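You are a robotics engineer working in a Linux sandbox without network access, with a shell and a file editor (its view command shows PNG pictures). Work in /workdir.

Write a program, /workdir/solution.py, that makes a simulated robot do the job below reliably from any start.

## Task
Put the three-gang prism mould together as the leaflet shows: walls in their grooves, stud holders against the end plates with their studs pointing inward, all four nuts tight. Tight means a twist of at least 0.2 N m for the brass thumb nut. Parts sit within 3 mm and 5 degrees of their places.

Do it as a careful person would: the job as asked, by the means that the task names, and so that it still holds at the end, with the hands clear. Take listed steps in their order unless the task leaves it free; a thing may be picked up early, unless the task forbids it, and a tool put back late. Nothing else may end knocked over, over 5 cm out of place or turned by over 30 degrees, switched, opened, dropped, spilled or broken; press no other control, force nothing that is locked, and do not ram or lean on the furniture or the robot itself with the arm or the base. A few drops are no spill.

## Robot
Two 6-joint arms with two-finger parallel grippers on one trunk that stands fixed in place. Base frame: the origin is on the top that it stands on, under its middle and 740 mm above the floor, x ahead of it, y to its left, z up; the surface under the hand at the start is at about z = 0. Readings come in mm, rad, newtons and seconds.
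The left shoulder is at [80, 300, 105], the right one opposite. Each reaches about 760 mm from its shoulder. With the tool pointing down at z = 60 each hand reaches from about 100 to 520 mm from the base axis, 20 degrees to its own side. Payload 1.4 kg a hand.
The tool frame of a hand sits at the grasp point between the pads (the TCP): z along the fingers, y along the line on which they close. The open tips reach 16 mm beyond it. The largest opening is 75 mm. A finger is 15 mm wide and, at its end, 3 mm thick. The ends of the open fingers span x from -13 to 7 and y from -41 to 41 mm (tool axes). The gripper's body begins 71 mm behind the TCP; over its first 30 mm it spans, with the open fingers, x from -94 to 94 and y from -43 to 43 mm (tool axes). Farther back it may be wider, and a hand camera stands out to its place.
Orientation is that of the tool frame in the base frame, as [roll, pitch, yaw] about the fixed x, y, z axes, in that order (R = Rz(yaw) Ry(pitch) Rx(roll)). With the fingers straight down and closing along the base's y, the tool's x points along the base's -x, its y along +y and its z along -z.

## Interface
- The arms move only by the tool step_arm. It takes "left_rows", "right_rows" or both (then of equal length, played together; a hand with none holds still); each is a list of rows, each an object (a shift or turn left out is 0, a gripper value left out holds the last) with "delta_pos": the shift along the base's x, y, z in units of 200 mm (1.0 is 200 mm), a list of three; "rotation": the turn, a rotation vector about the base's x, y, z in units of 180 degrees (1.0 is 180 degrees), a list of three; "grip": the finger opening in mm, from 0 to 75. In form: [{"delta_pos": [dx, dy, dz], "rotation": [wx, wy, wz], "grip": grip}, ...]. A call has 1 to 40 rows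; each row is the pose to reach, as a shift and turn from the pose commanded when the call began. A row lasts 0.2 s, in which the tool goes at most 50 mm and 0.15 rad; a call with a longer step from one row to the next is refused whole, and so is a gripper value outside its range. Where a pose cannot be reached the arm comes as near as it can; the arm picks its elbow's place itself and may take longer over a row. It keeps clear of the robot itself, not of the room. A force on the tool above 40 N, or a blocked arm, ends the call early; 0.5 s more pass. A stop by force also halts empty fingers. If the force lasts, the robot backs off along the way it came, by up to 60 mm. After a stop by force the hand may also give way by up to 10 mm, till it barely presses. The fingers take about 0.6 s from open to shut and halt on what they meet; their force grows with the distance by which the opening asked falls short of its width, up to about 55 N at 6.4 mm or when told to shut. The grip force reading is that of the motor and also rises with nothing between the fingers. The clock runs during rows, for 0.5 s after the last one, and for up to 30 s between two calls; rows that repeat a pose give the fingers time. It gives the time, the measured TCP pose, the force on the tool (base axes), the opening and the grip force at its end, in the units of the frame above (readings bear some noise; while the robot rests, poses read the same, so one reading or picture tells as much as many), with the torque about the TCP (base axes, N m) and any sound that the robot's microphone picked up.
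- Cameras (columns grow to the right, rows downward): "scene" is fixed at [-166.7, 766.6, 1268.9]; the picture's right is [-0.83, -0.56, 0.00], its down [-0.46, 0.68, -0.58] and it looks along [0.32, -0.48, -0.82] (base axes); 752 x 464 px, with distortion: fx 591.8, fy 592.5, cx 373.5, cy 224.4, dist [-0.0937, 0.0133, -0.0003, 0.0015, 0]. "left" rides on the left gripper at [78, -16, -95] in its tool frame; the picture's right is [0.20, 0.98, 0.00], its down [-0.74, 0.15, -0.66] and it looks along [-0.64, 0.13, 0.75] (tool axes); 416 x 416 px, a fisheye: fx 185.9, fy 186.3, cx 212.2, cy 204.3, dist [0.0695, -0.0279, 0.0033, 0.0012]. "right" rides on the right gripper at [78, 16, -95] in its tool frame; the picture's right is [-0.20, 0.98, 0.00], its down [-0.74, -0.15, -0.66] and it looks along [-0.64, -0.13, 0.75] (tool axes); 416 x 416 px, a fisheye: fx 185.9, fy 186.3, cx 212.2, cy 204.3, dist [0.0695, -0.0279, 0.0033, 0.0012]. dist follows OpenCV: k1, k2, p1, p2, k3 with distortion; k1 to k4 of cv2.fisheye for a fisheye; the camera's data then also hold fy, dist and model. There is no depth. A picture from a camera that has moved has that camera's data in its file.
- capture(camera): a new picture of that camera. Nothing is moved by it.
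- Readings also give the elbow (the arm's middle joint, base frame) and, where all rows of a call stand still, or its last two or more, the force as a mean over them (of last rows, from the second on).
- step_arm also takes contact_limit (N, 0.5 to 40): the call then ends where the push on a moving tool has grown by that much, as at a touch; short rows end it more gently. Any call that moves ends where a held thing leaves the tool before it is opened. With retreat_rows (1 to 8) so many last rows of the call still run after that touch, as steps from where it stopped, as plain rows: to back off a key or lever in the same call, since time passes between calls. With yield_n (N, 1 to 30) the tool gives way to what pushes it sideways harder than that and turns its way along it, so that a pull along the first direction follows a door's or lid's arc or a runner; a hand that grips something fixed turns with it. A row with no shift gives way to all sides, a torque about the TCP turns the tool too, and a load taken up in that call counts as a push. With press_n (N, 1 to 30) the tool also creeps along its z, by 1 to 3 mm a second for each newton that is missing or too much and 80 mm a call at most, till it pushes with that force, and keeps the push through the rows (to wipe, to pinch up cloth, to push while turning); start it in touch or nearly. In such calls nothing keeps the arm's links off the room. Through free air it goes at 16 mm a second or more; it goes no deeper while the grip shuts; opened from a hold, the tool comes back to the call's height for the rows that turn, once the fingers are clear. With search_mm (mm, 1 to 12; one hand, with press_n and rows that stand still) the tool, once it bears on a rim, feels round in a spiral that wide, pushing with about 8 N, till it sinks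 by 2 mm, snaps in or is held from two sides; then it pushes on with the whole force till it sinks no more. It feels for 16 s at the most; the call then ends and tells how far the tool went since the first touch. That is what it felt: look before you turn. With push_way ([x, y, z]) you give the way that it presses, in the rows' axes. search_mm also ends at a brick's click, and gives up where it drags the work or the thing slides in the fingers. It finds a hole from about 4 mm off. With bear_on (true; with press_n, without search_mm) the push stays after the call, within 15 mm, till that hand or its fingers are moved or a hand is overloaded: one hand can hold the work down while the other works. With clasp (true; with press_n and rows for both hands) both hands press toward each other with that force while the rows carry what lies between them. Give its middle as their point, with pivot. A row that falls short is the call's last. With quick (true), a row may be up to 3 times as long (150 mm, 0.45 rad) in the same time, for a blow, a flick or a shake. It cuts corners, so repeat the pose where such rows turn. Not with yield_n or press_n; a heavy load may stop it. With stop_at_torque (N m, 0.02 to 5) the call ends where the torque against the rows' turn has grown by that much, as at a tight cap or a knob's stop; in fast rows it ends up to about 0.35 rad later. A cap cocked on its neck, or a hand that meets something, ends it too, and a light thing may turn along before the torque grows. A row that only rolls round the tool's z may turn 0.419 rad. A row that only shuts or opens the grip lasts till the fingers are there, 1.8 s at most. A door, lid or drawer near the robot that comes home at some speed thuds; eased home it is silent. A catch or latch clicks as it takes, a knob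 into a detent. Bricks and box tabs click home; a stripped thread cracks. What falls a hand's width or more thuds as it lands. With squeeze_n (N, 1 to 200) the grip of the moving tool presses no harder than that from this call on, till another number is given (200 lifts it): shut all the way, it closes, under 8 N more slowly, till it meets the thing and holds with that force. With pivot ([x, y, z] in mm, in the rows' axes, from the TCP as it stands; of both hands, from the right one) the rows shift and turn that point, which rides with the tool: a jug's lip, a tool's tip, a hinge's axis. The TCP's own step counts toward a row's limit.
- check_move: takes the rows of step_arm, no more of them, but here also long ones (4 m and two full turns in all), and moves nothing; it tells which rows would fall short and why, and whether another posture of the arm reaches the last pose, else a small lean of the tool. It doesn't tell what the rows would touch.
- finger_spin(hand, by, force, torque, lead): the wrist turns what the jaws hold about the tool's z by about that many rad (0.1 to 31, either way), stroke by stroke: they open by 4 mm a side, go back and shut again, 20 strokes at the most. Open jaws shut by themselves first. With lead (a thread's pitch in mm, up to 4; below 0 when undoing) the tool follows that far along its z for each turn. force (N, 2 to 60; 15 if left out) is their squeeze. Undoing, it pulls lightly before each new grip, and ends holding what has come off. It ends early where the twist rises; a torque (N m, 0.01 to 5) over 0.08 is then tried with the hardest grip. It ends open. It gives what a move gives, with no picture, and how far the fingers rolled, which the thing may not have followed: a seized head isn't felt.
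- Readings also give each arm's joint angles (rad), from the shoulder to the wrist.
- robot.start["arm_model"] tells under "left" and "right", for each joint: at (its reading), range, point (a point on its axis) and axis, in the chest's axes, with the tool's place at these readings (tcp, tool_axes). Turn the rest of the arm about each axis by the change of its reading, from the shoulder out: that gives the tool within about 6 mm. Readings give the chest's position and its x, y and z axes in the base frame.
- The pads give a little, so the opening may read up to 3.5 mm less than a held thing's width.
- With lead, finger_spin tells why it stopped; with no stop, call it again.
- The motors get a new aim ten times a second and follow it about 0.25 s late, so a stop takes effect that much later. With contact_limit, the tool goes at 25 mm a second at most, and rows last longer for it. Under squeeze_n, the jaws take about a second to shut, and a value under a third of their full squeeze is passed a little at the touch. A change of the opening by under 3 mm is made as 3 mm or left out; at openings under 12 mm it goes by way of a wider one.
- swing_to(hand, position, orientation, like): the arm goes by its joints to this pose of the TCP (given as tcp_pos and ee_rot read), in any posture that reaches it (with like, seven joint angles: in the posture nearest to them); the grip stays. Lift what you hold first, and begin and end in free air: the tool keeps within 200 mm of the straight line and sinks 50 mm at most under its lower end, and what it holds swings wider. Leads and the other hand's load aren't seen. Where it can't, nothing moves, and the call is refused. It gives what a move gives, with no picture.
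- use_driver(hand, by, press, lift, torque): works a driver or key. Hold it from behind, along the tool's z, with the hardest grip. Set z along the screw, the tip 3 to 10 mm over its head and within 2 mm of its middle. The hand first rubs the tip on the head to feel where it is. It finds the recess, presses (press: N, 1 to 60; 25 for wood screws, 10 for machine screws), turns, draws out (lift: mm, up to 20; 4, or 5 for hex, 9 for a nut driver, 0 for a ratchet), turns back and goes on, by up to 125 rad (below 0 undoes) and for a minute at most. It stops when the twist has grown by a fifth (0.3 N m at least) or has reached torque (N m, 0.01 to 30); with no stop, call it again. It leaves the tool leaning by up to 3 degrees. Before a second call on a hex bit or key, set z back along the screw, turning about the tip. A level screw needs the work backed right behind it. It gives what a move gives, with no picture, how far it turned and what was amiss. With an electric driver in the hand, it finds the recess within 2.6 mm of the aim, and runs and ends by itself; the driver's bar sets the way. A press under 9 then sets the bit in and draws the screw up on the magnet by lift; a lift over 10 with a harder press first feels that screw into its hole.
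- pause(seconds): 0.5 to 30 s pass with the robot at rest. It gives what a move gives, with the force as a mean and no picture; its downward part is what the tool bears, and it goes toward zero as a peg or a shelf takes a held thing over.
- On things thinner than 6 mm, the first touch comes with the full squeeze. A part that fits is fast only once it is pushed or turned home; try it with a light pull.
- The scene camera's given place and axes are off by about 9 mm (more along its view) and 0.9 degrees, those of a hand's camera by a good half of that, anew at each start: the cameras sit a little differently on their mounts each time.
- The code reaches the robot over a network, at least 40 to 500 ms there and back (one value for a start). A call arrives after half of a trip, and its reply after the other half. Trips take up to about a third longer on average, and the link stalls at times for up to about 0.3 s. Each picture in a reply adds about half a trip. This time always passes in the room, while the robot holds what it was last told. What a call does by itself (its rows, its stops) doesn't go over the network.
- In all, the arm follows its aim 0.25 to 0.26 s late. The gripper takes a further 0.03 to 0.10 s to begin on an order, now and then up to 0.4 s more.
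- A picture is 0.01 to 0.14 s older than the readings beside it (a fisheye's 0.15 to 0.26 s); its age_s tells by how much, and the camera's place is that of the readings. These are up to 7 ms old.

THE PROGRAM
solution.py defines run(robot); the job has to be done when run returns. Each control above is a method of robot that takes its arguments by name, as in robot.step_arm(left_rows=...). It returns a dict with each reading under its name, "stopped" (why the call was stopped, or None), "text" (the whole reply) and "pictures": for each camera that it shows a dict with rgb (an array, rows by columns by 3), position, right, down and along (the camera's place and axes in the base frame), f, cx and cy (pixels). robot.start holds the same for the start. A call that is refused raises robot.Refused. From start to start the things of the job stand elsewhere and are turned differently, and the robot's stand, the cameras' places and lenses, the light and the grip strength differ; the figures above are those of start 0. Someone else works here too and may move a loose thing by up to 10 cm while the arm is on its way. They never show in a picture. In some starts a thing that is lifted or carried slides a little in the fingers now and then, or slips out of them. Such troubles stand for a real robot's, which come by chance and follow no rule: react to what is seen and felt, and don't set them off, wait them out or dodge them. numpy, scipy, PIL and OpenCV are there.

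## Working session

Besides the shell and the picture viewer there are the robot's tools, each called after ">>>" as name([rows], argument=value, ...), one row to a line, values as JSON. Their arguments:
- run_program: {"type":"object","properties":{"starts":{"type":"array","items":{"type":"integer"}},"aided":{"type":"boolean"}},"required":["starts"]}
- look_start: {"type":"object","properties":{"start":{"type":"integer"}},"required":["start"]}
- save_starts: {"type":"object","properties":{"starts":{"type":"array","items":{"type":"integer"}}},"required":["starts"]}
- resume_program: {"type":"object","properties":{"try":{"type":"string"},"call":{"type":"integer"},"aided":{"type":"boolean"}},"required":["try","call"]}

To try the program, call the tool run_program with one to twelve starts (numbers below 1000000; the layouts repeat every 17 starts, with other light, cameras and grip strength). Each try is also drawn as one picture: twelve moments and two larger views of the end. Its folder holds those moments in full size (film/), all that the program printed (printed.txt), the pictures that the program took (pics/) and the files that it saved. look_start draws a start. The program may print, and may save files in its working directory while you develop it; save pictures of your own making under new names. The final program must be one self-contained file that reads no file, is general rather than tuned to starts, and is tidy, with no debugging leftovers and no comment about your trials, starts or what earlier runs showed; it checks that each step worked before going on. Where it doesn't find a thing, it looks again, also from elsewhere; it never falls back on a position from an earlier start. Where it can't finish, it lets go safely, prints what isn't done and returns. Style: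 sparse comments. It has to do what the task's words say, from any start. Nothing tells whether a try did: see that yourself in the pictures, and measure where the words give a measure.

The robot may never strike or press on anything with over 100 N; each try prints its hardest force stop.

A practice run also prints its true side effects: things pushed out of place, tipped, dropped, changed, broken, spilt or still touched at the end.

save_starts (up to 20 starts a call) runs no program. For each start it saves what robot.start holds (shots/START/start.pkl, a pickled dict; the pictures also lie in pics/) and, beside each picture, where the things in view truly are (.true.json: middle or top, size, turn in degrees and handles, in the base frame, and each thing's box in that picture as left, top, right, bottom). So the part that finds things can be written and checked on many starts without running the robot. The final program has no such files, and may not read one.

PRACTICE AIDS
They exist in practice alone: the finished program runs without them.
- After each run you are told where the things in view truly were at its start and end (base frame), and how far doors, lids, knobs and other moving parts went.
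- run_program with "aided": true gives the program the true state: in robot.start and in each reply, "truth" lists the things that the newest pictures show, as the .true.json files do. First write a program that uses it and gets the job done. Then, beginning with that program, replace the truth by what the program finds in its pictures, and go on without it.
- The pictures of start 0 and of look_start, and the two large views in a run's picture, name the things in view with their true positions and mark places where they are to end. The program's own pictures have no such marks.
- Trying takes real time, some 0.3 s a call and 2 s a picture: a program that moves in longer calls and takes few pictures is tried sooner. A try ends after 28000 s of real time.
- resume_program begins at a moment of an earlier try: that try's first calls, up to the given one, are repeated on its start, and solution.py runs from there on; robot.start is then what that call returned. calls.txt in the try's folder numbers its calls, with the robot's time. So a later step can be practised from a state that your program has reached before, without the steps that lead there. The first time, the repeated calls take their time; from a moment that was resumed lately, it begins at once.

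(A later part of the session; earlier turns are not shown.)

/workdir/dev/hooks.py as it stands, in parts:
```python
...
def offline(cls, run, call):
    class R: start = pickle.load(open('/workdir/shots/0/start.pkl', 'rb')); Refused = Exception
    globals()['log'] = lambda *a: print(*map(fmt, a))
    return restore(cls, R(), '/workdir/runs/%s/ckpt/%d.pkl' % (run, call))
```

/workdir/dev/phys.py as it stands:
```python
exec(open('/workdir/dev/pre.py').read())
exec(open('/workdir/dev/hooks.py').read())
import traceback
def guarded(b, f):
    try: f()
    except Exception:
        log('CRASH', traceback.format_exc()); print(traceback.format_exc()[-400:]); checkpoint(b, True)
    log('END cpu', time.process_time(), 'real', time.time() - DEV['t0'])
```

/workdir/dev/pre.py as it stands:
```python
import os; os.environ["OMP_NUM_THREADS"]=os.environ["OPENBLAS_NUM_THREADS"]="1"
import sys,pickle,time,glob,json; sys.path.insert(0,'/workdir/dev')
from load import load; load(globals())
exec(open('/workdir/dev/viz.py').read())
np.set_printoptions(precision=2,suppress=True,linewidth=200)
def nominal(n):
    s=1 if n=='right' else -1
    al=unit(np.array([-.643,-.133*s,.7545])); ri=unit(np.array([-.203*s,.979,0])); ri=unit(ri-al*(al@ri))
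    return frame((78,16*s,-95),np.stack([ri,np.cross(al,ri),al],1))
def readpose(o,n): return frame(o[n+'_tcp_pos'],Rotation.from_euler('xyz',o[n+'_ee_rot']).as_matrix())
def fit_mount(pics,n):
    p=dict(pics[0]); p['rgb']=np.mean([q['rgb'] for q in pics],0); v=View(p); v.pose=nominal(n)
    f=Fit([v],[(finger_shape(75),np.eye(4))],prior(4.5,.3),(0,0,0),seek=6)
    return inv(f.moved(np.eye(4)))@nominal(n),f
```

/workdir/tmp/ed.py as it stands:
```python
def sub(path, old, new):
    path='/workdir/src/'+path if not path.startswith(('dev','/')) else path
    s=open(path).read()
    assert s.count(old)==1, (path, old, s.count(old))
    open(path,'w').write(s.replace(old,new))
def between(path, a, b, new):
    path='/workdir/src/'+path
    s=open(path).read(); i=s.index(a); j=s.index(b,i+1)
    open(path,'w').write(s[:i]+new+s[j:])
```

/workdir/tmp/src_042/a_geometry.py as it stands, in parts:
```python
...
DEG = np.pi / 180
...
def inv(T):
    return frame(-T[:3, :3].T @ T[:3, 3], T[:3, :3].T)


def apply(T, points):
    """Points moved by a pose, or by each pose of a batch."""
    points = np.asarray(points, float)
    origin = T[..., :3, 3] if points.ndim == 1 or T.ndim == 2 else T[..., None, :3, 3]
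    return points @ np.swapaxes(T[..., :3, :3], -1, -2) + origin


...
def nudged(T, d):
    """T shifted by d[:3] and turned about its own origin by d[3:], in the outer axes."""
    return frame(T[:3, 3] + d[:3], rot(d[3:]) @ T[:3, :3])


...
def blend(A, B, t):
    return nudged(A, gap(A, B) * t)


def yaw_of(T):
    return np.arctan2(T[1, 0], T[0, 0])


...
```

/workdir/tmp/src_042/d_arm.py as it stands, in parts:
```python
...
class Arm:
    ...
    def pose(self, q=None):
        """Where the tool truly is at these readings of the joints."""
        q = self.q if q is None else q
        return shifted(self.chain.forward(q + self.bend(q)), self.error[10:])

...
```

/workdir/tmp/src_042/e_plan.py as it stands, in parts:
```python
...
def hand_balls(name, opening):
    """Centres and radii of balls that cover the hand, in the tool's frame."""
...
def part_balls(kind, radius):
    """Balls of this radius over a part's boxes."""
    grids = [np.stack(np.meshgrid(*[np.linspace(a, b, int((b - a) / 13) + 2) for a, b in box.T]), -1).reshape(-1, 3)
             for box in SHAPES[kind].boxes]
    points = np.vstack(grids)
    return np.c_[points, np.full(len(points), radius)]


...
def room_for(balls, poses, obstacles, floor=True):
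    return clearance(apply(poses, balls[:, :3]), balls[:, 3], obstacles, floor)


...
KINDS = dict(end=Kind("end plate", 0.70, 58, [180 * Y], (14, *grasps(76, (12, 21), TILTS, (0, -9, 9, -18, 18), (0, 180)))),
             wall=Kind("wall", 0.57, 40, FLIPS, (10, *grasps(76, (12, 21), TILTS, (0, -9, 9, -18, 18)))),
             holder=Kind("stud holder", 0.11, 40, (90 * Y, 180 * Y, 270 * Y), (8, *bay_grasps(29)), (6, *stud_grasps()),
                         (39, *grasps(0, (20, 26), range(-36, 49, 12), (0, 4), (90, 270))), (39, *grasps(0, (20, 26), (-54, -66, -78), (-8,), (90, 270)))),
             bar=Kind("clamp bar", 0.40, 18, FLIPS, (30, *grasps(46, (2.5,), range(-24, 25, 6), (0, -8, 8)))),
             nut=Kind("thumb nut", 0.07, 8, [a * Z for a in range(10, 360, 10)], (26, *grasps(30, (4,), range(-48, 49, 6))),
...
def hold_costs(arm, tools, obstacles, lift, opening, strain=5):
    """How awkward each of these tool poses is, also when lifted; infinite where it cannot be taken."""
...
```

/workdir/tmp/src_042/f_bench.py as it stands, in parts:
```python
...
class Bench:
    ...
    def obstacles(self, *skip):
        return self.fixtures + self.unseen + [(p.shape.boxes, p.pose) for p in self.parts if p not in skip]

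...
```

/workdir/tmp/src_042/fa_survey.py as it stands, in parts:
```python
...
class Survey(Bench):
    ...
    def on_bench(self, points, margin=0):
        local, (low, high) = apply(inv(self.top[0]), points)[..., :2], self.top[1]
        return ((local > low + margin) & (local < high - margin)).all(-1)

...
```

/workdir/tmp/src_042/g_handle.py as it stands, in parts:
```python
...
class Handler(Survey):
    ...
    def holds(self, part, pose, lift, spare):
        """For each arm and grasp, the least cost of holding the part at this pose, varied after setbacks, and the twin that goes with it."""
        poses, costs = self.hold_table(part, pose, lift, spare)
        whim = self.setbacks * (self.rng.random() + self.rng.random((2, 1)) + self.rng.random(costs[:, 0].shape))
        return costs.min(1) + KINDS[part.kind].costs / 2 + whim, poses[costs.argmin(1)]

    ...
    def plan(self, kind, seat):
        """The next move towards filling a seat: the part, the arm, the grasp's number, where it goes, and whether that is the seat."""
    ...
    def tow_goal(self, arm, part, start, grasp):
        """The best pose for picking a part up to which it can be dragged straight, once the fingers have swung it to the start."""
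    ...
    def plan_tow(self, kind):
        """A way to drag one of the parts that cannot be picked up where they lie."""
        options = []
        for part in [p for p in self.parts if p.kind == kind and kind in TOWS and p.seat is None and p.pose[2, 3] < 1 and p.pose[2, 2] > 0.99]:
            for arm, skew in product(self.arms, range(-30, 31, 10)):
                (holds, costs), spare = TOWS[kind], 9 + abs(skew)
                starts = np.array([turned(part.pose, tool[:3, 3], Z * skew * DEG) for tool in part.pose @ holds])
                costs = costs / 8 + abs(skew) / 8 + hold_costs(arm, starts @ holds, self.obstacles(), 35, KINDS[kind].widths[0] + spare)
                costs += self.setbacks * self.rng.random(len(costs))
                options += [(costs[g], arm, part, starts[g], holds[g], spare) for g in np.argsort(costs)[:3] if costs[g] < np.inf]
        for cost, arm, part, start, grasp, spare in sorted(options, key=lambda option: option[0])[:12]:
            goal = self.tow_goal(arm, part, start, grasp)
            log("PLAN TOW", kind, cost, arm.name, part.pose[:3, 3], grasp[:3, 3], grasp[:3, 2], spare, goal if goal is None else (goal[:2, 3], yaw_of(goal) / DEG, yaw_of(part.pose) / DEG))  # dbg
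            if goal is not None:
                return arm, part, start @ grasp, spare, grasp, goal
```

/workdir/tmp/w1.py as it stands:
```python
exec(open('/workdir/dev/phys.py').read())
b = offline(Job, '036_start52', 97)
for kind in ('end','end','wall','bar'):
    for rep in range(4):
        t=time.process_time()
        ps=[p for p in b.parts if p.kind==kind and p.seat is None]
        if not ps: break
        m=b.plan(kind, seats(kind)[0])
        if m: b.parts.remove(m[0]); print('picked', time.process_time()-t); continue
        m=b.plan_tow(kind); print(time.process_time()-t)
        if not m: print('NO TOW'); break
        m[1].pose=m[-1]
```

```bash
cd /workdir; cat src/fa_survey.py; cat src/cc_hunt.py
```

```text
# ---------------------------------------------------------------- finding the parts

class Survey(Bench):
    def put_leaflet(self, pose):
        """Notes the leaflet, and the partition that stands behind it."""
        self.leaflet = Part("leaflet", pose)
        self.parts = [p for p in self.parts if p.kind != "leaflet"] + [self.leaflet]
        self.fixtures[1:] = [(PARTITION, flat_pose(pose[0, 3], pose[1, 3], 0, yaw_of(pose)))]
        for arm in self.arms:
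            arm.fence[2:] = self.fixtures[1:]

    def fold_up(self):
        """Draws both arms in and finds where their cameras sit."""
        for arm in self.arms:
            self.route(arm, np.r_[arm.q[0], arm.home[1:]])
            found = self.find_mount(arm)
            for pan in (0.5, -0.4, 1):
                if not found:
                    self.route(arm, arm.home * (pan, 1, 1, 1, 1, 1))
                    found = self.find_mount(arm)
            self.park(arm)
            if not found:
                raise Trouble("the %s hand's camera does not make out its fingers" % arm.name)

    def overview(self):
        """Notes the leaflet from the scene camera's pictures, and gives the likely poses of the base plate."""
        found = dict(leaflet=[], base=[])
        for pan in (1, -0.7, 0.2):
            for arm in self.arms:
                self.route(arm, arm.home * (pan, 1, 1, 1, 1, 1))
            view = self.look()
            for kind, entries in found.items():
                for _, T in Hunt(view, kind, lambda _: 0, self.rng).run(view.open, count=5000)[:5]:
                    fit = Fit([view], [(SHAPES[kind], T)], prior((12, 12, 4), (1, 1, 3)), T[:3, 3])
                    entries.append((fit.merit * min(fit.seen / 60, 1), fit.moved(T)))
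                entries.sort(key=lambda entry: -entry[0])
                log(kind, [(round(s, 2), *T[:2, 3].round()) for s, T in entries[:4]])  # dbg
            show("first", view, parts=[(SHAPES[k], e[0][1]) for k, e in found.items()])  # dbg
            if all(entries and entries[0][0] > 0.45 for entries in found.values()):
                break
        for arm in self.arms:
            self.park(arm)
        if not found["leaflet"]:
            raise Trouble("the leaflet is not to be seen")
        self.put_leaflet(found["leaflet"][0][1])
        ahead = apply(self.fixtures[1][1], (0, -215, 0))
        return [T for _, T in found["base"] if np.linalg.norm(T[:3, 3] - ahead) < 200][:2]

    def find_base(self, guesses):
        """Finds the base plate before the leaflet with a hand's camera, while that is not yet calibrated."""
        for attempt in range(6):
            target = guesses[0][:3, 3] if guesses and attempt < 4 else apply(self.fixtures[1][1], (0, -215, 0))
            arm = sorted(self.arms, key=lambda arm: -arm.side * target[1])[attempt % 2]
            view = self.overlook(arm, target + 170 * axis_turns(Z, np.arange(24) * np.pi / 12) @ X, (270, 350))
            tool = arm.pose()[:3, 3]
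            if not view:
                continue
            near = view.open - blot(view, view.open.copy(), target[None], 110)
            tries = [(T, prior(10, 2.5)) for _, T in Hunt(view, "base", lambda _: -20, self.rng).run(near, 1, (25, 0.04, 0.04))[:3]]
            tries += [(T, joined(about(prior(8, 2.5), tool, T[:3, 3]), prior((14, 14, 0), (0, 0, 2)))) for T in guesses]
            fits = [(Fit([view], [(SHAPES["base"], T)], spread, T[:3, 3], seek=5), T) for T, spread in tries]
            fit, T = max(fits, key=lambda entry: entry[0].merit * min(entry[0].seen, 100), default=(None, None))
            log("base", [(round(f.support, 2), round(f.seen), *f.moved(T)[:3, 3].round()) for f, T in fits])  # dbg
            show("first", view, fit)  # dbg
            if fit and fit.support > 0.75 and fit.seen > 60:
                T = fit.moved(T) @ frame(turn=Z * np.pi * (T[1, 0] < 0))
                self.base = Part("base", flat_pose(T[0, 3], T[1, 3], 0, yaw_of(T)))
                self.parts.append(self.base)
                self.note_base(arm, view, T, prior(3, 0.7) ** 2)
                return
        raise Trouble("the base plate is not to be seen")

    def get_bearings(self):
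        """Finds the leaflet and the base plate, and calibrates both arms on the plate."""
        self.parts, self.sightings, self.views = [], [], []
        guesses = self.overview()
        self.unseen = [slab(50), (SHAPES["leaflet"].boxes + [[(-25, 0, 0), (25, 25, 25)]], self.leaflet.pose)]
        self.find_base(guesses)
        for arm in sorted(self.arms, key=lambda arm: arm.parked):
            self.calibrate(arm)
        offsets = [(self.base.pose - T)[:3, 3] * (1, 1, 0) for T in guesses if np.linalg.norm((self.base.pose - T)[:2, 3]) < 60]
        T = shifted(self.leaflet.pose, offsets[0] if offsets else 0)
        fit = Fit(self.best_views("leaflet", T, self.views), [(SHAPES["leaflet"], T)], prior((10, 10, 2), (1, 0.5, 2)), T[:3, 3], self.scenery(self.leaflet))
        log("leaflet", T[:3, 3], fit.nudge, fit.support, fit.seen)  # dbg
        self.put_leaflet(fit.moved(T) if fit.support > 0.5 else T)

    # ------------------------------------------------------------ where to look

    def find_edges(self, views):
        """Notes the bench top's frame and how far it reaches to the sides and the front, from where the views show its colour."""
        grid = np.array([(x, y, 0.0) for x in range(-840, 841, 12) for y in range(-560, 441, 12)])
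        middle = self.fixtures[1][1] @ frame((0, -300, 0))
        votes, weights = np.full(len(grid), 0.001), np.full(len(grid), 0.005)
        for view in views:
            P = apply(inv(view.pose) @ middle, grid)
            uv = view.project(P)
            weight = view.shows(uv, view.open) * (P[:, 2] > 0) * (300 / np.linalg.norm(P, axis=1)) ** 4
            votes += weight * (1 - 2 * np.maximum(sample(view.colour("steel"), uv), sample(view.colour("blue"), uv)))
            weights += weight
        options = []
        for yaw in np.arange(-12, 13) * DEG:
            x, y, _ = (grid @ rot(Z * yaw)).T
            sums = [np.bincount((out[band] / 12).astype(int), (votes / weights)[band]).cumsum() for out, band in (
                (-x, (x < 0) & (abs(y) < 320)), (x, (x > 0) & (abs(y) < 320)), (-y, (y < 0) & (abs(x) < 480)))]
            options.append((sum(s.max() for s in sums), yaw, [12 * s.argmax() + 12 for s in sums]))
        _, yaw, (left, right, front) = max(options)
        self.top = middle @ frame(turn=Z * yaw), np.array([(-max(left, 450), -max(front, 300)), (max(right, 450), 370)])
        log("bench", yaw / DEG, left, right, front)  # dbg

    def on_bench(self, points, margin=0):
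        local, (low, high) = apply(inv(self.top[0]), points)[..., :2], self.top[1]
        return ((local > low + margin) & (local < high - margin)).all(-1)

    def table(self):
        """Points over the bench top that nothing fixed covers."""
        points = np.array([(x, y, 20.0) for x in range(-140, 900, 40) for y in range(-760, 761, 40)])
        points = points[self.on_bench(points, 20)]
        return points[clearance(points[:, None], np.zeros(1), self.fixtures + [(self.leaflet.shape.boxes, self.leaflet.pose)], False) > 15]

    def covered(self, view, eyes, points, mask):
        """How well a camera like the view's, at each of these poses, shows each point within a mask."""
        P = (points - eyes[:, None, :3, 3]) @ eyes[:, :3, :3]
        distance = np.linalg.norm(P, axis=-1)
        steep = (eyes[:, None, 2, 3] - points[:, 2]) / distance
        return (view.shows(view.project(P), mask) * ramp(distance, 520, 340) * ramp(steep, 0.45, 0.7)
                * ramp(P[..., 2] / distance, 0.42, 0.68))

    def shown(self, view, points, *skip):
        return self.covered(view, view.pose[None], points, view.open)[0] * ~hidden(points, view, self.scenery(*skip))

    def best_views(self, kind, T, views, count=3):
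        points = apply(T, corners_of(kind))
        worth = [self.shown(v, points, self.leaflet).mean() / np.linalg.norm(v.pose[:3, 3] - T[:3, 3]) for v in views]
        return [views[i] for i in np.argsort(worth)[::-1][:count] if worth[i] >= 0.3 * max(worth)]

    def explore(self, points, views, least):
        """Adds the picture that does most to show each of these points twice with its surroundings, if one is worth taking."""
        inner = lambda mask: cv2.erode(mask, cv2.getStructuringElement(cv2.MORPH_ELLIPSE, (31, 31)))
        shown = [self.covered(view, view.pose[None], points, inner(view.open))[0] for view in views]
        wanted = np.clip(1 - 0.65 * sum(shown, np.zeros(len(points))), 0, 1)
        options = []
        for arm in [arm for arm in self.arms if arm.part] or self.arms:
            mine = wanted * (np.linalg.norm(points - arm.chain.point[0], axis=1) < 850)
            for target in points[self.rng.choice(len(points), 10, p=mine / mine.sum())] if mine.sum() > 0.1 else []:
                postures, tools = self.viewpoints(arm, target, (230, 430), 80)
                if len(postures):
                    gain = np.minimum(0.65 * self.covered(arm.view, tools @ arm.mount, points, inner(arm.view.clear)), wanted).sum(1)
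                    gain *= (0.75 if arm.parked else 1) / (1 + 0.1 * np.abs(postures - arm.q).max(1))
                    options.append((gain.max(), arm, postures[gain.argmax()]))
        for gain, arm, posture in sorted(options, key=lambda entry: -entry[0])[:5]:
            if gain > least and self.visit(arm, [posture]) is not None:
                views.append(self.look(arm))
                log("explore", gain, wanted.sum())  # dbg
                show("survey", views[-1])  # dbg
                return True
        return False

    # ------------------------------------------------------------ what the pictures show

    def floor(self, places):
        """The height of what lies under these places: the table, the rack or the mould."""
        height = np.zeros(len(places))
        for part in self.mould() + [p for p in self.parts if p.kind == "rack"]:
            size = part.shape.boxes[0, 1]
            inside = (np.abs(apply(inv(part.pose), np.c_[places, height])[:, :2]) < size[:2]).all(1)
            height[inside] = np.maximum(height[inside], part.pose[2, 3] + size[2])
        return height

    def fresh(self, view, kind, loose):
        """The pixels that show the bench, less those that known things of this kind's colour take up."""
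        h, w = view.mask.shape
        eye, grid = view.pose[:3, 3], np.stack(np.meshgrid(np.arange(2, w, 4), np.arange(2, h, 4)), -1)
        rays = view.rays(grid.reshape(-1, 2)) @ view.pose[:3, :3].T
        ground = eye + rays * (-eye[2] / np.minimum(rays[:, 2:], -0.01))
        free = self.on_bench(ground, -20) & (rays[:, 2] < -0.3)
        known = [p for p in self.parts if p is self.leaflet or COLOURS[p.kind] == COLOURS[kind] and not (loose and p is self.base)]
        for boxes, T in self.fixtures[:1] + [(p.shape.boxes, p.pose) for p in known]:
            free[free] = ~blocked(apply(inv(T), ground[free]), apply(inv(T), eye), boxes + [[-4] * 3, [4] * 3])
        return view.open * cv2.resize(free.reshape(grid.shape[:2]).astype(np.uint8), (w, h), interpolation=cv2.INTER_NEAREST)

    def rested(self, kind, T):
        """The pose near this one in which the part rests on what is under it."""
        middle, R = apply(T, middle_of(kind)), T[:3, :3]
        ups = [R @ rot(-X * rest * DEG) @ up for rest in RESTS[kind] for up in (Z, -Z)] + [R @ X, -R @ X] * (kind in ("holder", "nut"))
        up = max(ups, key=lambda up: up[2])
        if up[2] > np.cos(6 * DEG):
            R = rot(unit(np.cross(up, Z)) * np.arccos(min(up[2], 1))) @ R
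        points = (part_balls(kind, 0)[:, :3] - middle_of(kind)) @ R.T
        floors = np.zeros(len(points)) if kind == "rack" else self.floor(middle[:2] + points[:, :2])
        heights = np.r_[np.unique(floors) - points[:, 2].min(), (floors - points[:, 2]).max()]
        middle[2] = heights[np.argmin(np.abs(heights - middle[2]))]
        return frame(middle, R) @ frame(-middle_of(kind))

    def weigh(self, kind, T, views, others, lean=1.0):
        """How well the views bear out a part near this pose, how much of it they show, and its pose."""
        shape, centre = SHAPES[kind], apply(T, middle_of(kind))
        spread = prior((5, 5, 3.5), (lean, lean, max(lean, 250 / np.ptp(shape.boxes[..., 0]))))
        rows = []
        for view in views:
            fit = Fit([view], [(shape, T)], spread, centre, others, seek=2)
            pose = fit.moved(T)
            merit = fit.merit * ramp(share(view, COLOURS[kind], tinted(kind, pose), others), 0.1, 0.6)
            if kind == "holder":
                stud = apply(pose, np.linspace((0, 8, 19.5), (0, 16, 19.5), 6))
                merit *= ramp(share(view, "steel", stud, others + [(BARE_HOLDER, pose)], 0.3), -0.6, 0.4)
            if fit.seen > 10:
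                rows.append((merit, fit.seen, fit.nudge))
        if not rows:
            return 0.0, 0.0, T
        merit, seen, nudges = map(np.array, zip(*rows))
        nudge = np.average(nudges, 0, seen * np.maximum(merit, 0.01) ** 3)
        return merit @ seen / seen.sum(), seen.sum(), nudged(frame(centre), nudge) @ frame(-centre) @ T

    def overlaps(self, kind, T):
        things = [(p.shape.boxes, p.pose) for p in self.parts if p.kind not in ("rack", "base") or kind == "rack"]
        core = np.c_[middle_of(kind) + 0.6 * (part_balls(kind, 0)[:, :3] - middle_of(kind)), part_balls(kind, 0)[:, 3]]
        return room_for(core, T[None], things + self.fixtures[:1], False)[0] < -1

    def missing(self, *kinds):
        return sum(COUNTS[kind] - sum(p.kind == kind for p in self.parts) for kind in kinds or KINDS)

    def candidates(self, views, kinds, loose):
        """Unlike poses, the likeliest first, in which these views may show the missing parts."""
        pool, kept = [], []
        for view, kind in product(views, [kind for kind in kinds if self.missing(kind)]):
            hunt, fresh = Hunt(view, kind, (lambda _: 0) if kind == "rack" else self.floor, self.rng), self.fresh(view, kind, loose)
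            found = hunt.run(fresh, 3, (6, 0.1, 0.25), 5000) if loose else hunt.run(fresh)
            pool += [(score, kind, T) for score, T in found if score > 0.35]
        for _, kind, T in sorted(pool, key=lambda entry: -entry[0]):
            marks = np.r_[apply(T, middle_of(kind)), 30 * np.abs(T[:3, :2]).ravel()]
            if not any(k == kind and np.abs(marks - m).max() < 5 for k, m in kept):
                kept.append((kind, marks))
                if self.missing(kind) and not self.overlaps(kind, T):
                    yield kind, T

    def find_rack(self, views):
        results = [self.weigh(kind, T, self.best_views(kind, T, views), self.scenery())
                   for kind, T in islice(self.candidates(views, ["rack"], False), 8)]
        merit, _, T = max(results, key=lambda entry: entry[0], default=(0, 0, None))
        log("rack", sorted(round(r[0], 2) for r in results))  # dbg
        if merit > 0.3:
            self.parts.append(Part("rack", self.rested("rack", T)))

    def detect(self, views, loose=False, fresh=0):
        """Adds the missing parts that these views, or the last so many, show, the plainest first; loose ones may lie in any way."""
        doubtful = []
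        for kind, T in islice(self.candidates(views[-fresh:], KINDS, loose), 20 if fresh else 80):
            shown, lean = self.best_views(kind, T, views), 4.0 if loose or kind == "holder" else 1.0
            results = [self.weigh(k, pose, shown, self.scenery(), lean) + (k,) for k, pose in rivals(kind, T)]
            merit, seen, T, kind = max(results, key=lambda entry: entry[0])
            merit = merit * ramp(seen, 15, 25 if kind in ("nut", "holder") else 70) - 0.2 * (apply(T, middle_of(kind))[2] > PLATE + HEIGHT)
            if merit > 0.7:
                self.admit(kind, T)
            elif merit > 0.55 and all(np.linalg.norm(T[:3, 3] - place) > 30 for place in self.ghosts):
                doubtful.append((min(merit, self.weigh(kind, self.rested(kind, T), shown, self.scenery(), lean)[0]), kind, T))
            log("weighed", kind, [round(r[0], 2) for r in results], seen, T[:3, 3].round(), round(yaw_of(T) / DEG), T[2, :3]) if merit > 0.55 else 0  # dbg
        for merit, kind, T in sorted(doubtful, key=lambda entry: -entry[0]):
            if merit > 0.55:
                self.admit(kind, T)

    def admit(self, kind, T):
        """Adds a part at the resting pose near this one, if it can be there."""
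        pose = self.rested(kind, T)
        middle = apply(pose, middle_of(kind))
        beside = room_for(part_balls(kind, 0), pose[None], [(self.leaflet.shape.boxes, self.leaflet.pose)], False)[0]
        on_plate = (np.abs(apply(inv(self.base.pose), middle)[:2]) < (145, 120)).all()
        expected = COLOURS[kind] != "steel" or not on_plate or any(np.linalg.norm(hint - middle) < 150 for hint in self.hints)
        if expected and self.missing(kind) and not self.overlaps(kind, pose) and self.on_bench(middle, 12) and beside > 3 and abs(pose[2, 3] - T[2, 3]) < 12:
            self.parts.append(Part(kind, pose))
            log("found", kind, pose[:3, 3].round())  # dbg

    def survey(self, views):
        """Looks all over the bench for the rack and the parts."""
        self.unseen = [slab(50)]
        for _ in range(20):
            self.find_edges(self.views + views)
            if not self.explore(self.table(), views, 3.5):
                break
        if self.missing("rack"):
            self.find_rack(views)
        self.detect(views)
        self.detect(views, True)
        self.search()

    def search(self):
        """Looks for missing parts, first where they were last known to be."""
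        table = self.table()
        areas = [table[np.linalg.norm((table - hint)[:, :2], axis=1) < radius] for radius in (90, 180) for hint in self.hints]
        self.unseen, taken = [slab(80)], []
        for points in areas + [table]:
            views = []
            while self.missing() and len(points) and len(views) < 20 and self.explore(points, views, 0.006 * len(points) + 0.7):
                taken.append(views[-1])
                if self.missing("rack") and self.missing("holder"):
                    self.find_rack(taken)
                self.detect(taken, fresh=1)
                self.detect(taken, True, fresh=1)
        self.unseen, self.hints = [], []

    def lose(self, part):
        log("LOST", part.kind, part.pose[:3, 3])  # dbg
        self.parts.remove(part)
        self.hints.append(part.pose[:3, 3])
        if not part.handled:
            self.ghosts.append(part.pose[:3, 3])

    def review(self, view, place, target=None):
        """Brings the loose things round a place up to date from a view; False if one is gone or is not as it was taken to be."""
        same = True
        loose = [p for p in self.parts if p.kind in COUNTS and p.seat is None and all(p is not arm.part for arm in self.arms)]
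        for part in sorted(loose, key=lambda p: (p is target, p.kind != "rack")):
            away = clearance(place[None, None], np.zeros(1) + 150, [(part.shape.boxes, part.pose)], False)[0] + 150
            shown = self.shown(view, apply(part.pose, corners_of(part.kind) * (0.9, 0.9, 1)), part).mean()
            if part is not target and (away > 160 or shown < 0.35):
                continue
            lean = 4.0 if part.kind == "holder" else 1.0 if abs(part.pose[2, 2]) > 0.999 else 3.0
            looks = [(k, T) for k, T in rivals(part.kind, part.pose) if k == part.kind][:2 if part is target else 1]
            results = [self.weigh(k, T, [view], self.scenery(part), lean) for k, T in looks]
            flipped = len(results) > 1 and results[1][0] > results[0][0] + 0.06
            merit, seen, T = results[int(flipped)]
            show("review " + part.kind, view, parts=[(part.shape, T)]) if part is target and merit < 0.6 else 0  # dbg
            log("review", part.kind, part is target, shown, [round(r[0], 2) for r in results], seen, gap(part.pose, T)[:3])  # dbg
            if merit > (0.35 if part.kind == "rack" else 0.45) and (away < 100 or part is target):
                part.pose, same = self.rested(part.kind, T), same and not flipped
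            elif part is target or merit < 0.15 and shown > 0.6 and part.kind != "rack":
                self.lose(part)
                same = False
        return same


# ---------------------------------------------------------------- looking for parts all over a picture

COLOURS = dict(base="steel", end="steel", wall="steel", holder="brass", nut="brass", bar="blue", rack="wood", leaflet="white")
COUNTS = dict(rack=1, end=2, wall=4, holder=6, bar=2, nut=4)
# Turns about its x (degrees) in which a part can lie on a flat top, the usual one first.
RESTS = dict(base=(0,), rack=(0,), leaflet=(60,), end=(0, 90, -90), wall=(0, 90), bar=(0, 90), holder=(0, 90, -48), nut=(0, 90))


def middle_of(kind):
    return np.array((0, 0, SHAPES[kind].boxes[0, 1, 2] / 2))


def corners_of(kind):
    return np.array([c for box in SHAPES[kind].boxes for c in product(*box.T)])


def tinted(kind, T):
    """For a batch of poses, points that show the part's own colour: steel mirrors the table on all but its upper face."""
    shape, middle = SHAPES[kind], middle_of(kind)
    points = 0.65 * (shape.samples[np.linspace(0, len(shape.samples) - 1, 24).astype(int), 0] - middle)
    if kind in ("end", "wall"):
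        up = T[..., None, 2, :3]
        points = np.where(np.abs(up) == np.abs(up).max(-1, keepdims=True), np.sign(up) * (90, 5, HEIGHT / 2), points * (1.3, 0.5, 1))
    return apply(T, middle + points)


def rivals(kind, T):
    """The kinds and poses that look much like this one."""
    centre = frame(middle_of(kind))
    flips = [T, T @ centre @ frame(turn=Z * np.pi) @ inv(centre)]
    if kind in ("end", "wall"):
        return [("wall", T)] + [("end", flip) for flip in flips]
    return [(kind, flip) for flip in flips[:2 if kind == "holder" and abs(T[2, 1]) < 0.4 else 1]]


def hidden(points, view, things):
    """Which points these things hide from the view."""
    return np.any([blocked(apply(inv(T), points), apply(inv(T), view.pose[:3, 3]), shape.boxes) for shape, T in things]
                  + [np.zeros(len(points), bool)], 0)


def share(view, material, points, covers, unseen=1.0):
    """How far those of the points that are in sight show this material."""
    points = points[view.sees(points) & ~hidden(points, view, covers)]
    return sample(view.colour(material), view.pixels(points)).mean() if len(points) > 1 else unseen


def blot(view, mask, centres, radii):
    """Clears from the mask what these balls cover."""
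    P = apply(inv(view.pose), centres)
    distance = np.linalg.norm(P, axis=1)
    for uv, radius, far, ahead in zip(view.project(P), np.broadcast_to(radii, len(P)), distance, P[:, 2] > 0):
        if ahead and far > 1.3 * radius:
            cv2.circle(mask, tuple(int(c) for c in uv), int(1.05 * view.focal[0] * np.arcsin(radius / far) + 1), 0, -1)
    return mask


class Hunt:
    """Searches one view for the poses of one kind of part. A state is x, y, lift, yaw, pitch and roll of the part's middle."""

    def __init__(self, view, kind, floor, rng):
        self.view, self.kind, self.floor, self.rng = view, kind, floor, rng
        shape, self.middle = SHAPES[kind], middle_of(kind)
        picks = np.searchsorted(np.cumsum(shape.weights), (np.arange(90) + 0.5) / 90 * shape.weights.sum())
        self.samples = shape.samples[picks].astype(np.float32)
        self.corners = shape.samples[:, 0][ConvexHull(shape.samples[:, 0]).vertices] - self.middle
        self.corners = np.vstack([self.corners] + [rod[1] - self.middle for rod in shape.rods])
        self.size = np.linalg.norm(self.corners, axis=1).max()
        self.colour = view.colour(COLOURS[kind])

    def poses(self, states):
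        x, y, lift, yaw, pitch, roll = states.T
        T = np.tile(np.eye(4), (len(states), 1, 1))
        T[:, :3, :3] = axis_turns(Z, yaw) @ axis_turns(Y, pitch) @ axis_turns(X, roll)
        z = self.floor(states[:, :2]) + np.abs(lift) - (T[:, 2, :3] @ self.corners.T).min(1)
        T[:, :3, 3] = np.c_[x, y, z] - T[:, :3, :3] @ self.middle
        return T

    def score(self, states, blur):
        view = self.view
        T = self.poses(states)
        M = (inv(view.pose) @ T).astype(np.float32)
        P = apply(M, self.samples[:, 0])
        tangent, face, other = [self.samples[:, i] @ np.swapaxes(M[:, :3, :3], 1, 2) for i in (1, 2, 3)]
        sight, uv = -unit(P), view.project(P)
        along = view.project(P + tangent) - uv
        weight = np.clip(np.maximum(np.sum(face * sight, -1), np.sum(other * sight, -1)) / 0.3, 0, 1)
        weight *= np.minimum(np.linalg.norm(along, axis=-1) * np.linalg.norm(P, axis=-1) / view.focal[0], 1) * np.where(face @ view.pose[2, :3] < -0.5, 0.4, 1)
        seen = view.shows(uv, view.open)
        edges = np.sum(weight * seen * view.match(blur, uv, unit(along)[..., ::-1] * (1, -1)), 1) / (np.sum(weight * (0.4 + 0.6 * seen), 1) + 1)
        uv = view.pixels(tinted(self.kind, T))
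        seen = view.shows(uv, view.open)
        colour = np.sum(seen * sample(cv2.GaussianBlur(self.colour, (0, 0), blur / 2), uv), 1) / np.sum(0.4 + 0.6 * seen, 1)
        return (edges + 0.15) * (0.25 + colour)

    def seeds(self, count, fresh, rests, wobble):
        """Random states under pixels of the part's colour."""
        view, rng = self.view, self.rng
        chance = self.colour * fresh
        chance = (chance / (cv2.blur(self.colour, (31, 31)) + 0.05) if self.size < 100 else chance).ravel().astype(float)
        if chance.sum() < 5:
            return np.zeros((0, 6))
        v, u = np.unravel_index(rng.choice(len(chance), count, p=chance / chance.sum()), fresh.shape)
        states = np.zeros((count, 6))
        states[:, 3] = rng.uniform(-np.pi, np.pi, count)
        states[:, [2, 4, 5]] = rng.normal(size=(count, 3)) * wobble
        states[:, 5] += rng.choice(RESTS[self.kind][:rests], count) * DEG
        rays, eye = view.rays(np.c_[u, v]) @ view.pose[:3, :3].T, view.pose[:3, 3]
        under = lambda z: (eye + rays * ((z - eye[2]) / np.minimum(rays[:, 2], -0.01))[:, None])[:, :2]
        states[:, :2] = under(20)
        height = tinted(self.kind, self.poses(states))[np.arange(count), rng.integers(0, 24, count), 2]
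        states[:, :2] = under(height if self.size < 100 else apply(self.poses(states), self.middle)[:, 2])
        if self.kind == "leaflet":
            states[:, 3] = np.arctan2(states[:, 1], states[:, 0]) - np.pi / 2 + rng.normal(0, 0.3, count)
        ahead, aside = (220, 330) if self.kind == "base" else (420, 400) if self.kind == "leaflet" else (600, 800)
        return states[(rays[:, 2] < -0.1) & (np.abs(states[:, 0] - 360) < ahead) & (np.abs(states[:, 1]) < aside)]

    def best(self, states, scores, count, apart):
        """The best states, no two of them alike."""
        order = np.argsort(-scores)[:12 * count]
        marks = apply(self.poses(states[order]), [self.middle, self.middle + self.size * X, self.middle + self.size * Z / 3])
        free, kept = np.ones(len(order), bool), []
        while free.any() and len(kept) < count:
            i = np.argmax(free)
            kept.append(order[i])
            free &= np.linalg.norm(marks - marks[i], axis=-1).max(1) > apart
        return states[kept], scores[kept]

    def run(self, fresh, rests=1, wobble=(0, 0, 0), count=2500):
        """Likely poses with their scores, in the first so many rests, give or take a wobble in lift, pitch and roll."""
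        states = self.seeds(count, fresh, rests, wobble)
        if not len(states):
            return []
        pixel = np.median(np.linalg.norm(np.c_[states[:, :2], 0 * states[:, 0]] - self.view.pose[:3, 3], axis=1)) / self.view.focal[0]
        blurs = [b for b in (8.0, 4.0) if b * pixel < self.size / 6] + [2.5, 2.5, 1.5, 1.5, 1.2]
        free = np.r_[1, 1, wobble[0] / 10, 1.5 / self.size, np.sign(wobble[1:]) / (self.size, np.ptp(self.corners[:, 1:], axis=0).max() / 2)]
        scores = self.score(states, blurs[0])
        for blur, keep in zip(blurs, np.geomspace(50, 14, len(blurs)).astype(int)):
            states, _ = self.best(states, scores, keep, 0.5 * self.size)
            steps = self.rng.normal(size=(len(states), 20, 6)) * free * blur * pixel * np.linspace(0, 1.3, 20)[:, None]
            slide = self.rng.normal(size=steps.shape[:2]) * np.linspace(0, 0.03 * blur * self.size, 20)
            steps[..., :2] += slide[..., None] * np.c_[np.cos(states[:, 3]), np.sin(states[:, 3])][:, None]
            tries = states[:, None] + steps
            scores = self.score(tries.reshape(-1, 6), blur).reshape(len(states), -1)
            states, scores = tries[np.arange(len(states)), scores.argmax(1)], scores.max(1)
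        states, scores = self.best(states, scores, 12, 0.25 * self.size)
        return list(zip(scores, self.poses(states)))
```

```bash
cd /workdir; cat > tmp/e2.py <<'EOF'
exec(open('/workdir/tmp/ed.py').read())
between('g_handle.py', '''        K, tool, obstacles = KINDS[part.kind], start @ grasp, self.obstacles(part)
''', '''        goals, risks = np.array([nudged(tool, move)''', '''        K, tool, obstacles = KINDS[part.kind], start @ grasp, self.obstacles(part)
        body, hand = part_balls(part.kind, 0), hand_balls(arm.name, K.widths[0])
        body = body[body[:, 2] == 0] + (0, 0, 5, 0)
        swing = room_for(body, np.array([blend(part.pose, start, t) for t in np.linspace(0, 1, 8)]), obstacles, False)
        rooms = lambda tools: np.array([room_for(body, tools @ inv(grasp), obstacles, False), room_for(hand, tools, obstacles, False)])
        first = rooms(tool[None])
        if swing.min() < min(swing[0] - 1, 6) or first[1, 0] < 8:
            return None
        moves = np.c_[self.rng.uniform(-260, 260, (2500, 2)), np.zeros((2500, 3)), self.rng.normal(0, 0.5, 2500)]
        lengths = np.linalg.norm(moves[:, :2], axis=1)
        risks = lengths / 150 + np.abs(moves[:, 5]) + hold_costs(arm, np.array([nudged(tool, move) for move in moves]), None, 35, 0, 0)
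        for t in np.linspace(1, 0.05, 20):
            alive, last = np.flatnonzero(risks < np.inf), t == 1
            if not len(alive):
                return None
            tools = np.array([nudged(tool, t * move) for move in moves[alive]])
            room = rooms(tools)
            free = (room > np.minimum(first - 1 + t * lengths[alive] / 12, [[14], [20]])).all(0)
            free &= self.on_bench(apply(tools @ inv(grasp), body[:, :3]), 20 * last).all(1)
            risks[alive] += np.where(free, 3 / np.maximum(room, 1).min(0), np.inf)
            risks[alive[free]] += hold_costs(arm, tools[free], obstacles, 35 * last, K.widths[0] + 8 + 6 * last, 0)
''')
EOF
cat tmp/ed.py; python3 tmp/e2.py; grep -n "def tow_goal" -A32 src/g_handle.py; time python3 tmp/w1.py 2>&1 | cut -c1-200 | tail -50
```

```text
def sub(path, old, new):
    path='/workdir/src/'+path if not path.startswith(('dev','/')) else path
    s=open(path).read()
    assert s.count(old)==1, (path, old, s.count(old))
    open(path,'w').write(s.replace(old,new))
def between(path, a, b, new):
    path='/workdir/src/'+path
    s=open(path).read(); i=s.index(a); j=s.index(b,i+1)
    open(path,'w').write(s[:i]+new+s[j:])
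380:    def tow_goal(self, arm, part, start, grasp):
381-        """The best pose for picking a part up to which it can be dragged straight, once the fingers have swung it to the start."""
382-        K, tool, obstacles = KINDS[part.kind], start @ grasp, self.obstacles(part)
383-        body, hand = part_balls(part.kind, 0), hand_balls(arm.name, K.widths[0])
384-        body = body[body[:, 2] == 0] + (0, 0, 5, 0)
385-        swing = room_for(body, np.array([blend(part.pose, start, t) for t in np.linspace(0, 1, 8)]), obstacles, False)
386-        rooms = lambda tools: np.array([room_for(body, tools @ inv(grasp), obstacles, False), room_for(hand, tools, obstacles, False)])
387-        first = rooms(tool[None])
388-        if swing.min() < min(swing[0] - 1, 6) or first[1, 0] < 8:
389-            return None
390-        moves = np.c_[self.rng.uniform(-260, 260, (2500, 2)), np.zeros((2500, 3)), self.rng.normal(0, 0.5, 2500)]
391-        lengths = np.linalg.norm(moves[:, :2], axis=1)
392-        risks = lengths / 150 + np.abs(moves[:, 5]) + hold_costs(arm, np.array([nudged(tool, move) for move in moves]), None, 35, 0, 0)
393-        for t in np.linspace(1, 0.05, 20):
394-            alive, last = np.flatnonzero(risks < np.inf), t == 1
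395-            if not len(alive):
396-                return None
397-            tools = np.array([nudged(tool, t * move) for move in moves[alive]])
398-            room = rooms(tools)
399-            free = (room > np.minimum(first - 1 + t * lengths[alive] / 12, [[14], [20]])).all(0)
400-            free &= self.on_bench(apply(tools @ inv(grasp), body[:, :3]), 20 * last).all(1)
401-            risks[alive] += np.where(free, 3 / np.maximum(room, 1).min(0), np.inf)
402-            risks[alive[free]] += hold_costs(arm, tools[free], obstacles, 35 * last, K.widths[0] + 8 + 6 * last, 0)
403-        goals, risks = np.array([nudged(tool, move) for move in moves])[risks < np.inf] @ inv(grasp), risks[risks < np.inf]
404-        plain = inv(start) @ twins(part.kind, start)[:, None] @ K.grasps[::3]
405-        costs = np.min([hold_costs(other, goals[:, None, None] @ plain, None, 45, 0) + K.costs[::3] / 2 for other in self.arms], (0, 2, 3))
406-        options = [(self.holds(part, goals[i], 45, 8)[0].min() + risks[i], i) for i in np.argsort(costs + risks)[:8]]
407-        cost, best = min(options, default=(np.inf, 0))
408-        log("tow goals", len(goals), np.isfinite(costs).sum(), cost, np.sort(risks)[:3])  # dbg
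409-        return goals[best] if cost < np.inf else None
410-
411-    def plan_tow(self, kind):
412-        """A way to drag one of the parts that cannot be picked up where they lie."""
PLAN TOW end 7.66 left [695.8  441.02   0.  ] [84.9  -0.   38.82] [-0.81  0.   -0.59] 39 None
PLAN TOW end 8.51 left [695.8  441.02   0.  ] [84.9  -0.   38.82] [-0.81  0.   -0.59] 29 None
tow goals 3 0 inf [20.4  22.29 22.46]
PLAN TOW end 9.07 left [695.8  441.02   0.  ] [68.9  -0.   38.82] [-0.81  0.   -0.59] 29 None
tow goals 199 66 19.49 [17.58 17.61 17.62]
PLAN TOW end 10.21 left [717.1  517.17   0.  ] [84.9  -0.   38.82] [-0.81  0.   -0.59] 39 (array([477.1 , 541.16]), -177.2428865028682, 150.53971573202602)
8.153566567
PLAN end 5.23 left [477.1  541.16   0.  ] [-0.41  0.   -0.91] [474.24 195.74  10.  ] True [5.23  inf]
picked 0.0842780800000007
tow goals 88 7 24.96 [18.66 18.66 18.66]
PLAN TOW end 7.66 left [695.8  441.02   0.  ] [84.9  -0.   38.82] [-0.81  0.   -0.59] 39 (array([472.34, 651.88]), 158.18909202417058, 138.42020004232143)
3.7034495290000002
PLAN end 12.40 left [472.34 651.88   0.  ] [-0.67  0.   -0.74] [290. 390.   0.] False [ inf 12.4]
picked 0.85769494
PLAN wall 5.55 left [494.28 457.31   0.  ] [ 0.31  0.   -0.95] [450.25  77.1   10.  ] True [ 5.55  7.99 10.94   inf]
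picked 0.20992445000000082
PLAN wall 7.99 left [548.88 396.98   0.  ] [ 0.41  0.   -0.91] [450.25  77.1   10.  ] True [ 7.99 10.94   inf  8.55]
picked 1.5272703389999993
PLAN wall 10.72 left [568.68 310.01   0.  ] [ 0.5   0.   -0.87] [260. 450.   0.] False [10.94   inf 10.72]
picked 1.5103791999999991
tow goals 378 112 14.36 [11.12 11.14 11.17]
PLAN TOW wall 2.47 left [716.63 252.74   0.  ] [64.46 -0.   29.73] [-0.74  0.   -0.67] 9 (array([495.97, 322.03]), 116.54390489416058, 167.50204134623363)
8.090546138
PLAN bar 7.85 left [ 183.64 -180.13    0.  ] [ 0.41  0.   -0.91] [474.24 195.74  50.  ] True [ 7.85   inf 12.19]
picked 1.1600059789999975
PLAN TOW bar 7.66 right [-46.88 -86.35   0.  ] [-61.25   0.    19.87] [ 0.21  0.   -0.98] 19 None
tow goals 10 10 122.34 [116.7  117.37 117.54]
PLAN TOW bar 7.73 right [-46.88 -86.35   0.  ] [-61.85   0.    20.08] [ 0.31  0.   -0.95] 19 (array([  25.89, -128.24]), 173.217684595769, 135.02077868616584)
5.036327669000002
PLAN bar 16.61 right [  25.89 -128.24    0.  ] [-0.21  0.   -0.98] [290. -90.   0.] False [  inf 16.61]
picked 0.6606138399999999
real	0m31.852s
user	0m30.619s
sys	0m0.988s
```

```bash
cd /workdir; cat > tmp/w6.py <<'EOF'
exec(open('/workdir/dev/phys.py').read())
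b = offline(Job, '036_start52', 97)
b.parts=[p for p in b.parts if p.kind not in ('end','wall','holder')]
p=min([p for p in b.parts if p.kind=='bar'],key=lambda p:p.pose[0,3]); b.parts=[q for q in b.parts if q.kind!='bar' or q is p]
m=b.plan_tow('bar')
arm,part,tool,spare,grasp,goal=m
body=part_balls('bar',0); body=body[body[:,2]==0]+(0,0,5,0)
T=np.array([blend(tool,goal@grasp,t) for t in np.linspace(0,1,11)])
print(room_for(body,T@inv(grasp),b.obstacles(part),False))
print(room_for(hand_balls(arm.name,30),T,b.obstacles(part),False))
print(room_for(hand_balls(arm.name,30),T,arm.keep_out,False))
print(hold_costs(arm,T,b.obstacles(part),0,38,0))
EOF
python3 tmp/w6.py
```

```text
PLAN TOW bar 7.66 right [-46.88 -86.35   0.  ] [-61.25   0.    19.87] [ 0.21  0.   -0.98] 19 None
tow goals 11 11 119.55 [116.48 116.76 117.69]
PLAN TOW bar 7.73 right [-46.88 -86.35   0.  ] [-61.85   0.    20.08] [ 0.31  0.   -0.95] 19 (array([  37.94, -139.67]), -173.1476791026011, 135.02077868616584)
[30.   30.   30.   30.   30.   30.   30.   30.   30.   23.03 15.12]
[ 8.43 10.73 13.32 16.2  19.36 22.77 26.43 30.   30.   30.   30.  ]
[ 4.46  4.46  4.51  8.37 11.22 11.6  12.17 12.93 13.9  16.1  16.43]
[5.44 5.45 5.45 5.44 5.44 5.44 5.44 5.43 5.47 5.37 4.96]
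```

```bash
cd /workdir; cat > tmp/e3.py <<'EOF'
exec(open('/workdir/tmp/ed.py').read())
sub('g_handle.py','''        """The best pose for picking a part up to which it can be dragged straight, once the fingers have swung it to the start."""''',
'''        """The best pose, with its cost, for picking a part up to which it can be dragged straight once the fingers have swung it to the start."""''')
sub('g_handle.py','''first[1, 0] < 8:
            return None''','''first[1, 0] < 8:
            return np.inf, None''')
sub('g_handle.py','''            if not len(alive):
                return None''','''            if not len(alive):
                return np.inf, None''')
sub('g_handle.py','''        options = [(self.holds(part, goals[i], 45, 8)[0].min() + risks[i], i) for i in np.argsort(costs + risks)[:8]]
        cost, best = min(options, default=(np.inf, 0))
        log("tow goals", len(goals), np.isfinite(costs).sum(), cost, np.sort(risks)[:3])  # dbg
        return goals[best] if cost < np.inf else None
''','''        options = [(self.holds(part, goals[i], 45, 8)[0].min() + risks[i], goals[i]) for i in np.argsort(costs + risks)[:8]]
        log("tow goals", len(goals), np.isfinite(costs).sum(), first.T, np.sort(risks)[:3])  # dbg
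        return min(options, key=lambda option: option[0], default=(np.inf, None))
''')
s=open('src/g_handle.py').read()
i=s.index('        for cost, arm, part, start, grasp, spare in sorted(options')
s=s[:i]+'''        plans = []
        for cost, arm, part, start, grasp, spare in sorted(options, key=lambda option: option[0])[:14]:
            onward, goal = self.tow_goal(arm, part, start, grasp) if len(plans) < 4 else (np.inf, None)
            if onward < np.inf:
                log("PLAN TOW", kind, cost, onward, arm.name, part.pose[:3, 3], grasp[:3, 3], grasp[:3, 2], spare, goal[:2, 3], yaw_of(goal) / DEG, yaw_of(part.pose) / DEG)  # dbg
                plans.append((cost + onward, (arm, part, start @ grasp, spare, grasp, goal)))
        return min(plans, key=lambda plan: plan[0])[1] if plans else None
'''
open('src/g_handle.py','w').write(s)
EOF
python3 tmp/e3.py; time python3 tmp/w1.py 2>&1 | cut -c1-200 | tail -70
```

```text
tow goals 3 0 [[26.55 12.18]] [20.4  22.29 22.46]
tow goals 199 66 [[30. 30.]] [17.58 17.61 17.62]
PLAN TOW end 10.21 19.49 left [717.1  517.17   0.  ] [84.9  -0.   38.82] [-0.81  0.   -0.59] 39 [477.1  541.16] -177.24 150.54
tow goals 166 60 [[30. 30.]] [17.98 18.03 18.07]
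PLAN TOW end 11.43 20.09 left [717.1  517.17   0.  ] [84.9  -0.   38.82] [-0.81  0.   -0.59] 29 [467.76 539.82] -165.98 150.54
tow goals 191 58 [[30.  21.5]] [17.86 17.9  17.93]
PLAN TOW end 11.50 19.59 left [717.1  517.17   0.  ] [68.9  -0.   38.82] [-0.81  0.   -0.59] 39 [480.88 539.31] -173.15 150.54
18.164547395
PLAN end 5.23 left [477.1  541.16   0.  ] [-0.41  0.   -0.91] [474.24 195.74  10.  ] True [5.23  inf]
picked 0.08157672999999832
tow goals 108 8 [[30.    8.35]] [18.65 18.66 18.66]
PLAN TOW end 7.66 22.91 left [695.8  441.02   0.  ] [84.9  -0.   38.82] [-0.81  0.   -0.59] 39 [464.72 650.88] 163.04 138.42
tow goals 2 0 [[30.  20.4]] [20.41 21.78]
tow goals 40 0 [[26.55 12.18]] [19.19 19.21 19.22]
tow goals 92 13 [[30.    8.35]] [10.15 10.17 10.18]
PLAN TOW end 10.29 14.75 left [695.8  441.02   0.  ] [84.17 -0.   39.73] [-0.74  0.   -0.67] 39 [479.33 648.73] 164.70 138.42
15.257459405000002
PLAN end 11.47 left [479.33 648.73   0.  ] [-0.59  0.   -0.81] [290. 390.   0.] False [  inf 11.47]
picked 1.0368274599999978
PLAN wall 5.55 left [494.28 457.31   0.  ] [ 0.31  0.   -0.95] [450.25  77.1   10.  ] True [ 5.55  7.99 10.94   inf]
picked 0.23207896999999633
PLAN wall 7.99 left [548.88 396.98   0.  ] [ 0.41  0.   -0.91] [450.25  77.1   10.  ] True [ 7.99 10.94   inf  8.55]
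picked 1.682203088999998
PLAN wall 10.72 left [568.68 310.01   0.  ] [ 0.5   0.   -0.87] [260. 450.   0.] False [10.94   inf 10.72]
picked 1.5296533300000021
tow goals 344 106 [[30. 30.]] [11.12 11.15 11.16]
PLAN TOW wall 2.47 13.88 left [716.63 252.74   0.  ] [64.46 -0.   29.73] [-0.74  0.   -0.67] 9 [533.13 242.35] 131.16 167.50
tow goals 412 123 [[30. 30.]] [16.81 16.84 16.9 ]
PLAN TOW wall 2.54 19.79 left [716.63 252.74   0.  ] [48.9  -0.   38.82] [-0.81  0.   -0.59] 9 [566.78 330.19] 164.54 167.50
tow goals 354 111 [[30. 30.]] [7.73 7.74 7.79]
PLAN TOW wall 2.67 10.38 left [716.63 252.74   0.  ] [68.17 -0.   39.73] [-0.74  0.   -0.67] 9 [520.16 237.14] 136.07 167.50
tow goals 339 75 [[30.   28.98]] [11.23 11.24 11.29]
PLAN TOW wall 3.55 14.33 left [716.63 252.74   0.  ] [64.46 -0.   29.73] [-0.74  0.   -0.67] 19 [507.6  286.19] 115.78 167.50
27.912255372000004
PLAN bar 7.85 left [ 183.64 -180.13    0.  ] [ 0.41  0.   -0.91] [474.24 195.74  50.  ] True [ 7.85   inf 12.19]
picked 1.319262099999989
tow goals 14 14 [[30.    8.43]] [114.01 116.64 116.76]
PLAN TOW bar 7.73 123.76 right [-46.88 -86.35   0.  ] [-61.85   0.    20.08] [ 0.31  0.   -0.95] 19 [ -26.68 -114.64] 160.66 135.02
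tow goals 13 13 [[30.    8.16]] [116.49 116.73 116.74]
PLAN TOW bar 7.87 122.87 right [-46.88 -86.35   0.  ] [-76.63   0.    19.48] [ 0.1   0.   -0.99] 19 [ -21.31 -126.1 ] 171.24 135.02
tow goals 9 9 [[30.    8.04]] [115.65 116.2  116.65]
PLAN TOW bar 8.86 122.10 right [-46.88 -86.35   0.  ] [-60.63   0.    19.48] [ 0.1   0.   -0.99] 29 [ -21.77 -152.27] -158.88 135.02
tow goals 10 10 [[30.    9.56]] [115.79 115.87 116.81]
PLAN TOW bar 8.90 120.82 right [-46.88 -86.35   0.  ] [-61.25   0.    19.87] [ 0.21  0.   -0.98] 29 [  25.77 -134.55] -176.51 135.02
11.656362475999998
PLAN bar 14.79 right [  25.77 -134.55    0.  ] [-0.31  0.   -0.95] [ 200. -120.    0.] False [  inf 14.79]
picked 0.6888390200000032
real	1m21.042s
user	1m17.482s
sys	0m2.680s
```

```bash
cd /workdir; sed -i 's/or first\[1, 0\] < 8:/or first[1, 0] < 5:/' src/g_handle.py; grep -n "first\[1, 0\]" src/g_handle.py; cp solution.py tmp/solution_042.py; bash dev/full.sh; cat solution.py
```

```text
388:        if swing.min() < min(swing[0] - 1, 6) or first[1, 0] < 5:
exec(open('/workdir/dev/phys.py').read())
def run(robot):
    remember(robot); b = Job(Spy(robot))
    guarded(b, b.work)
```

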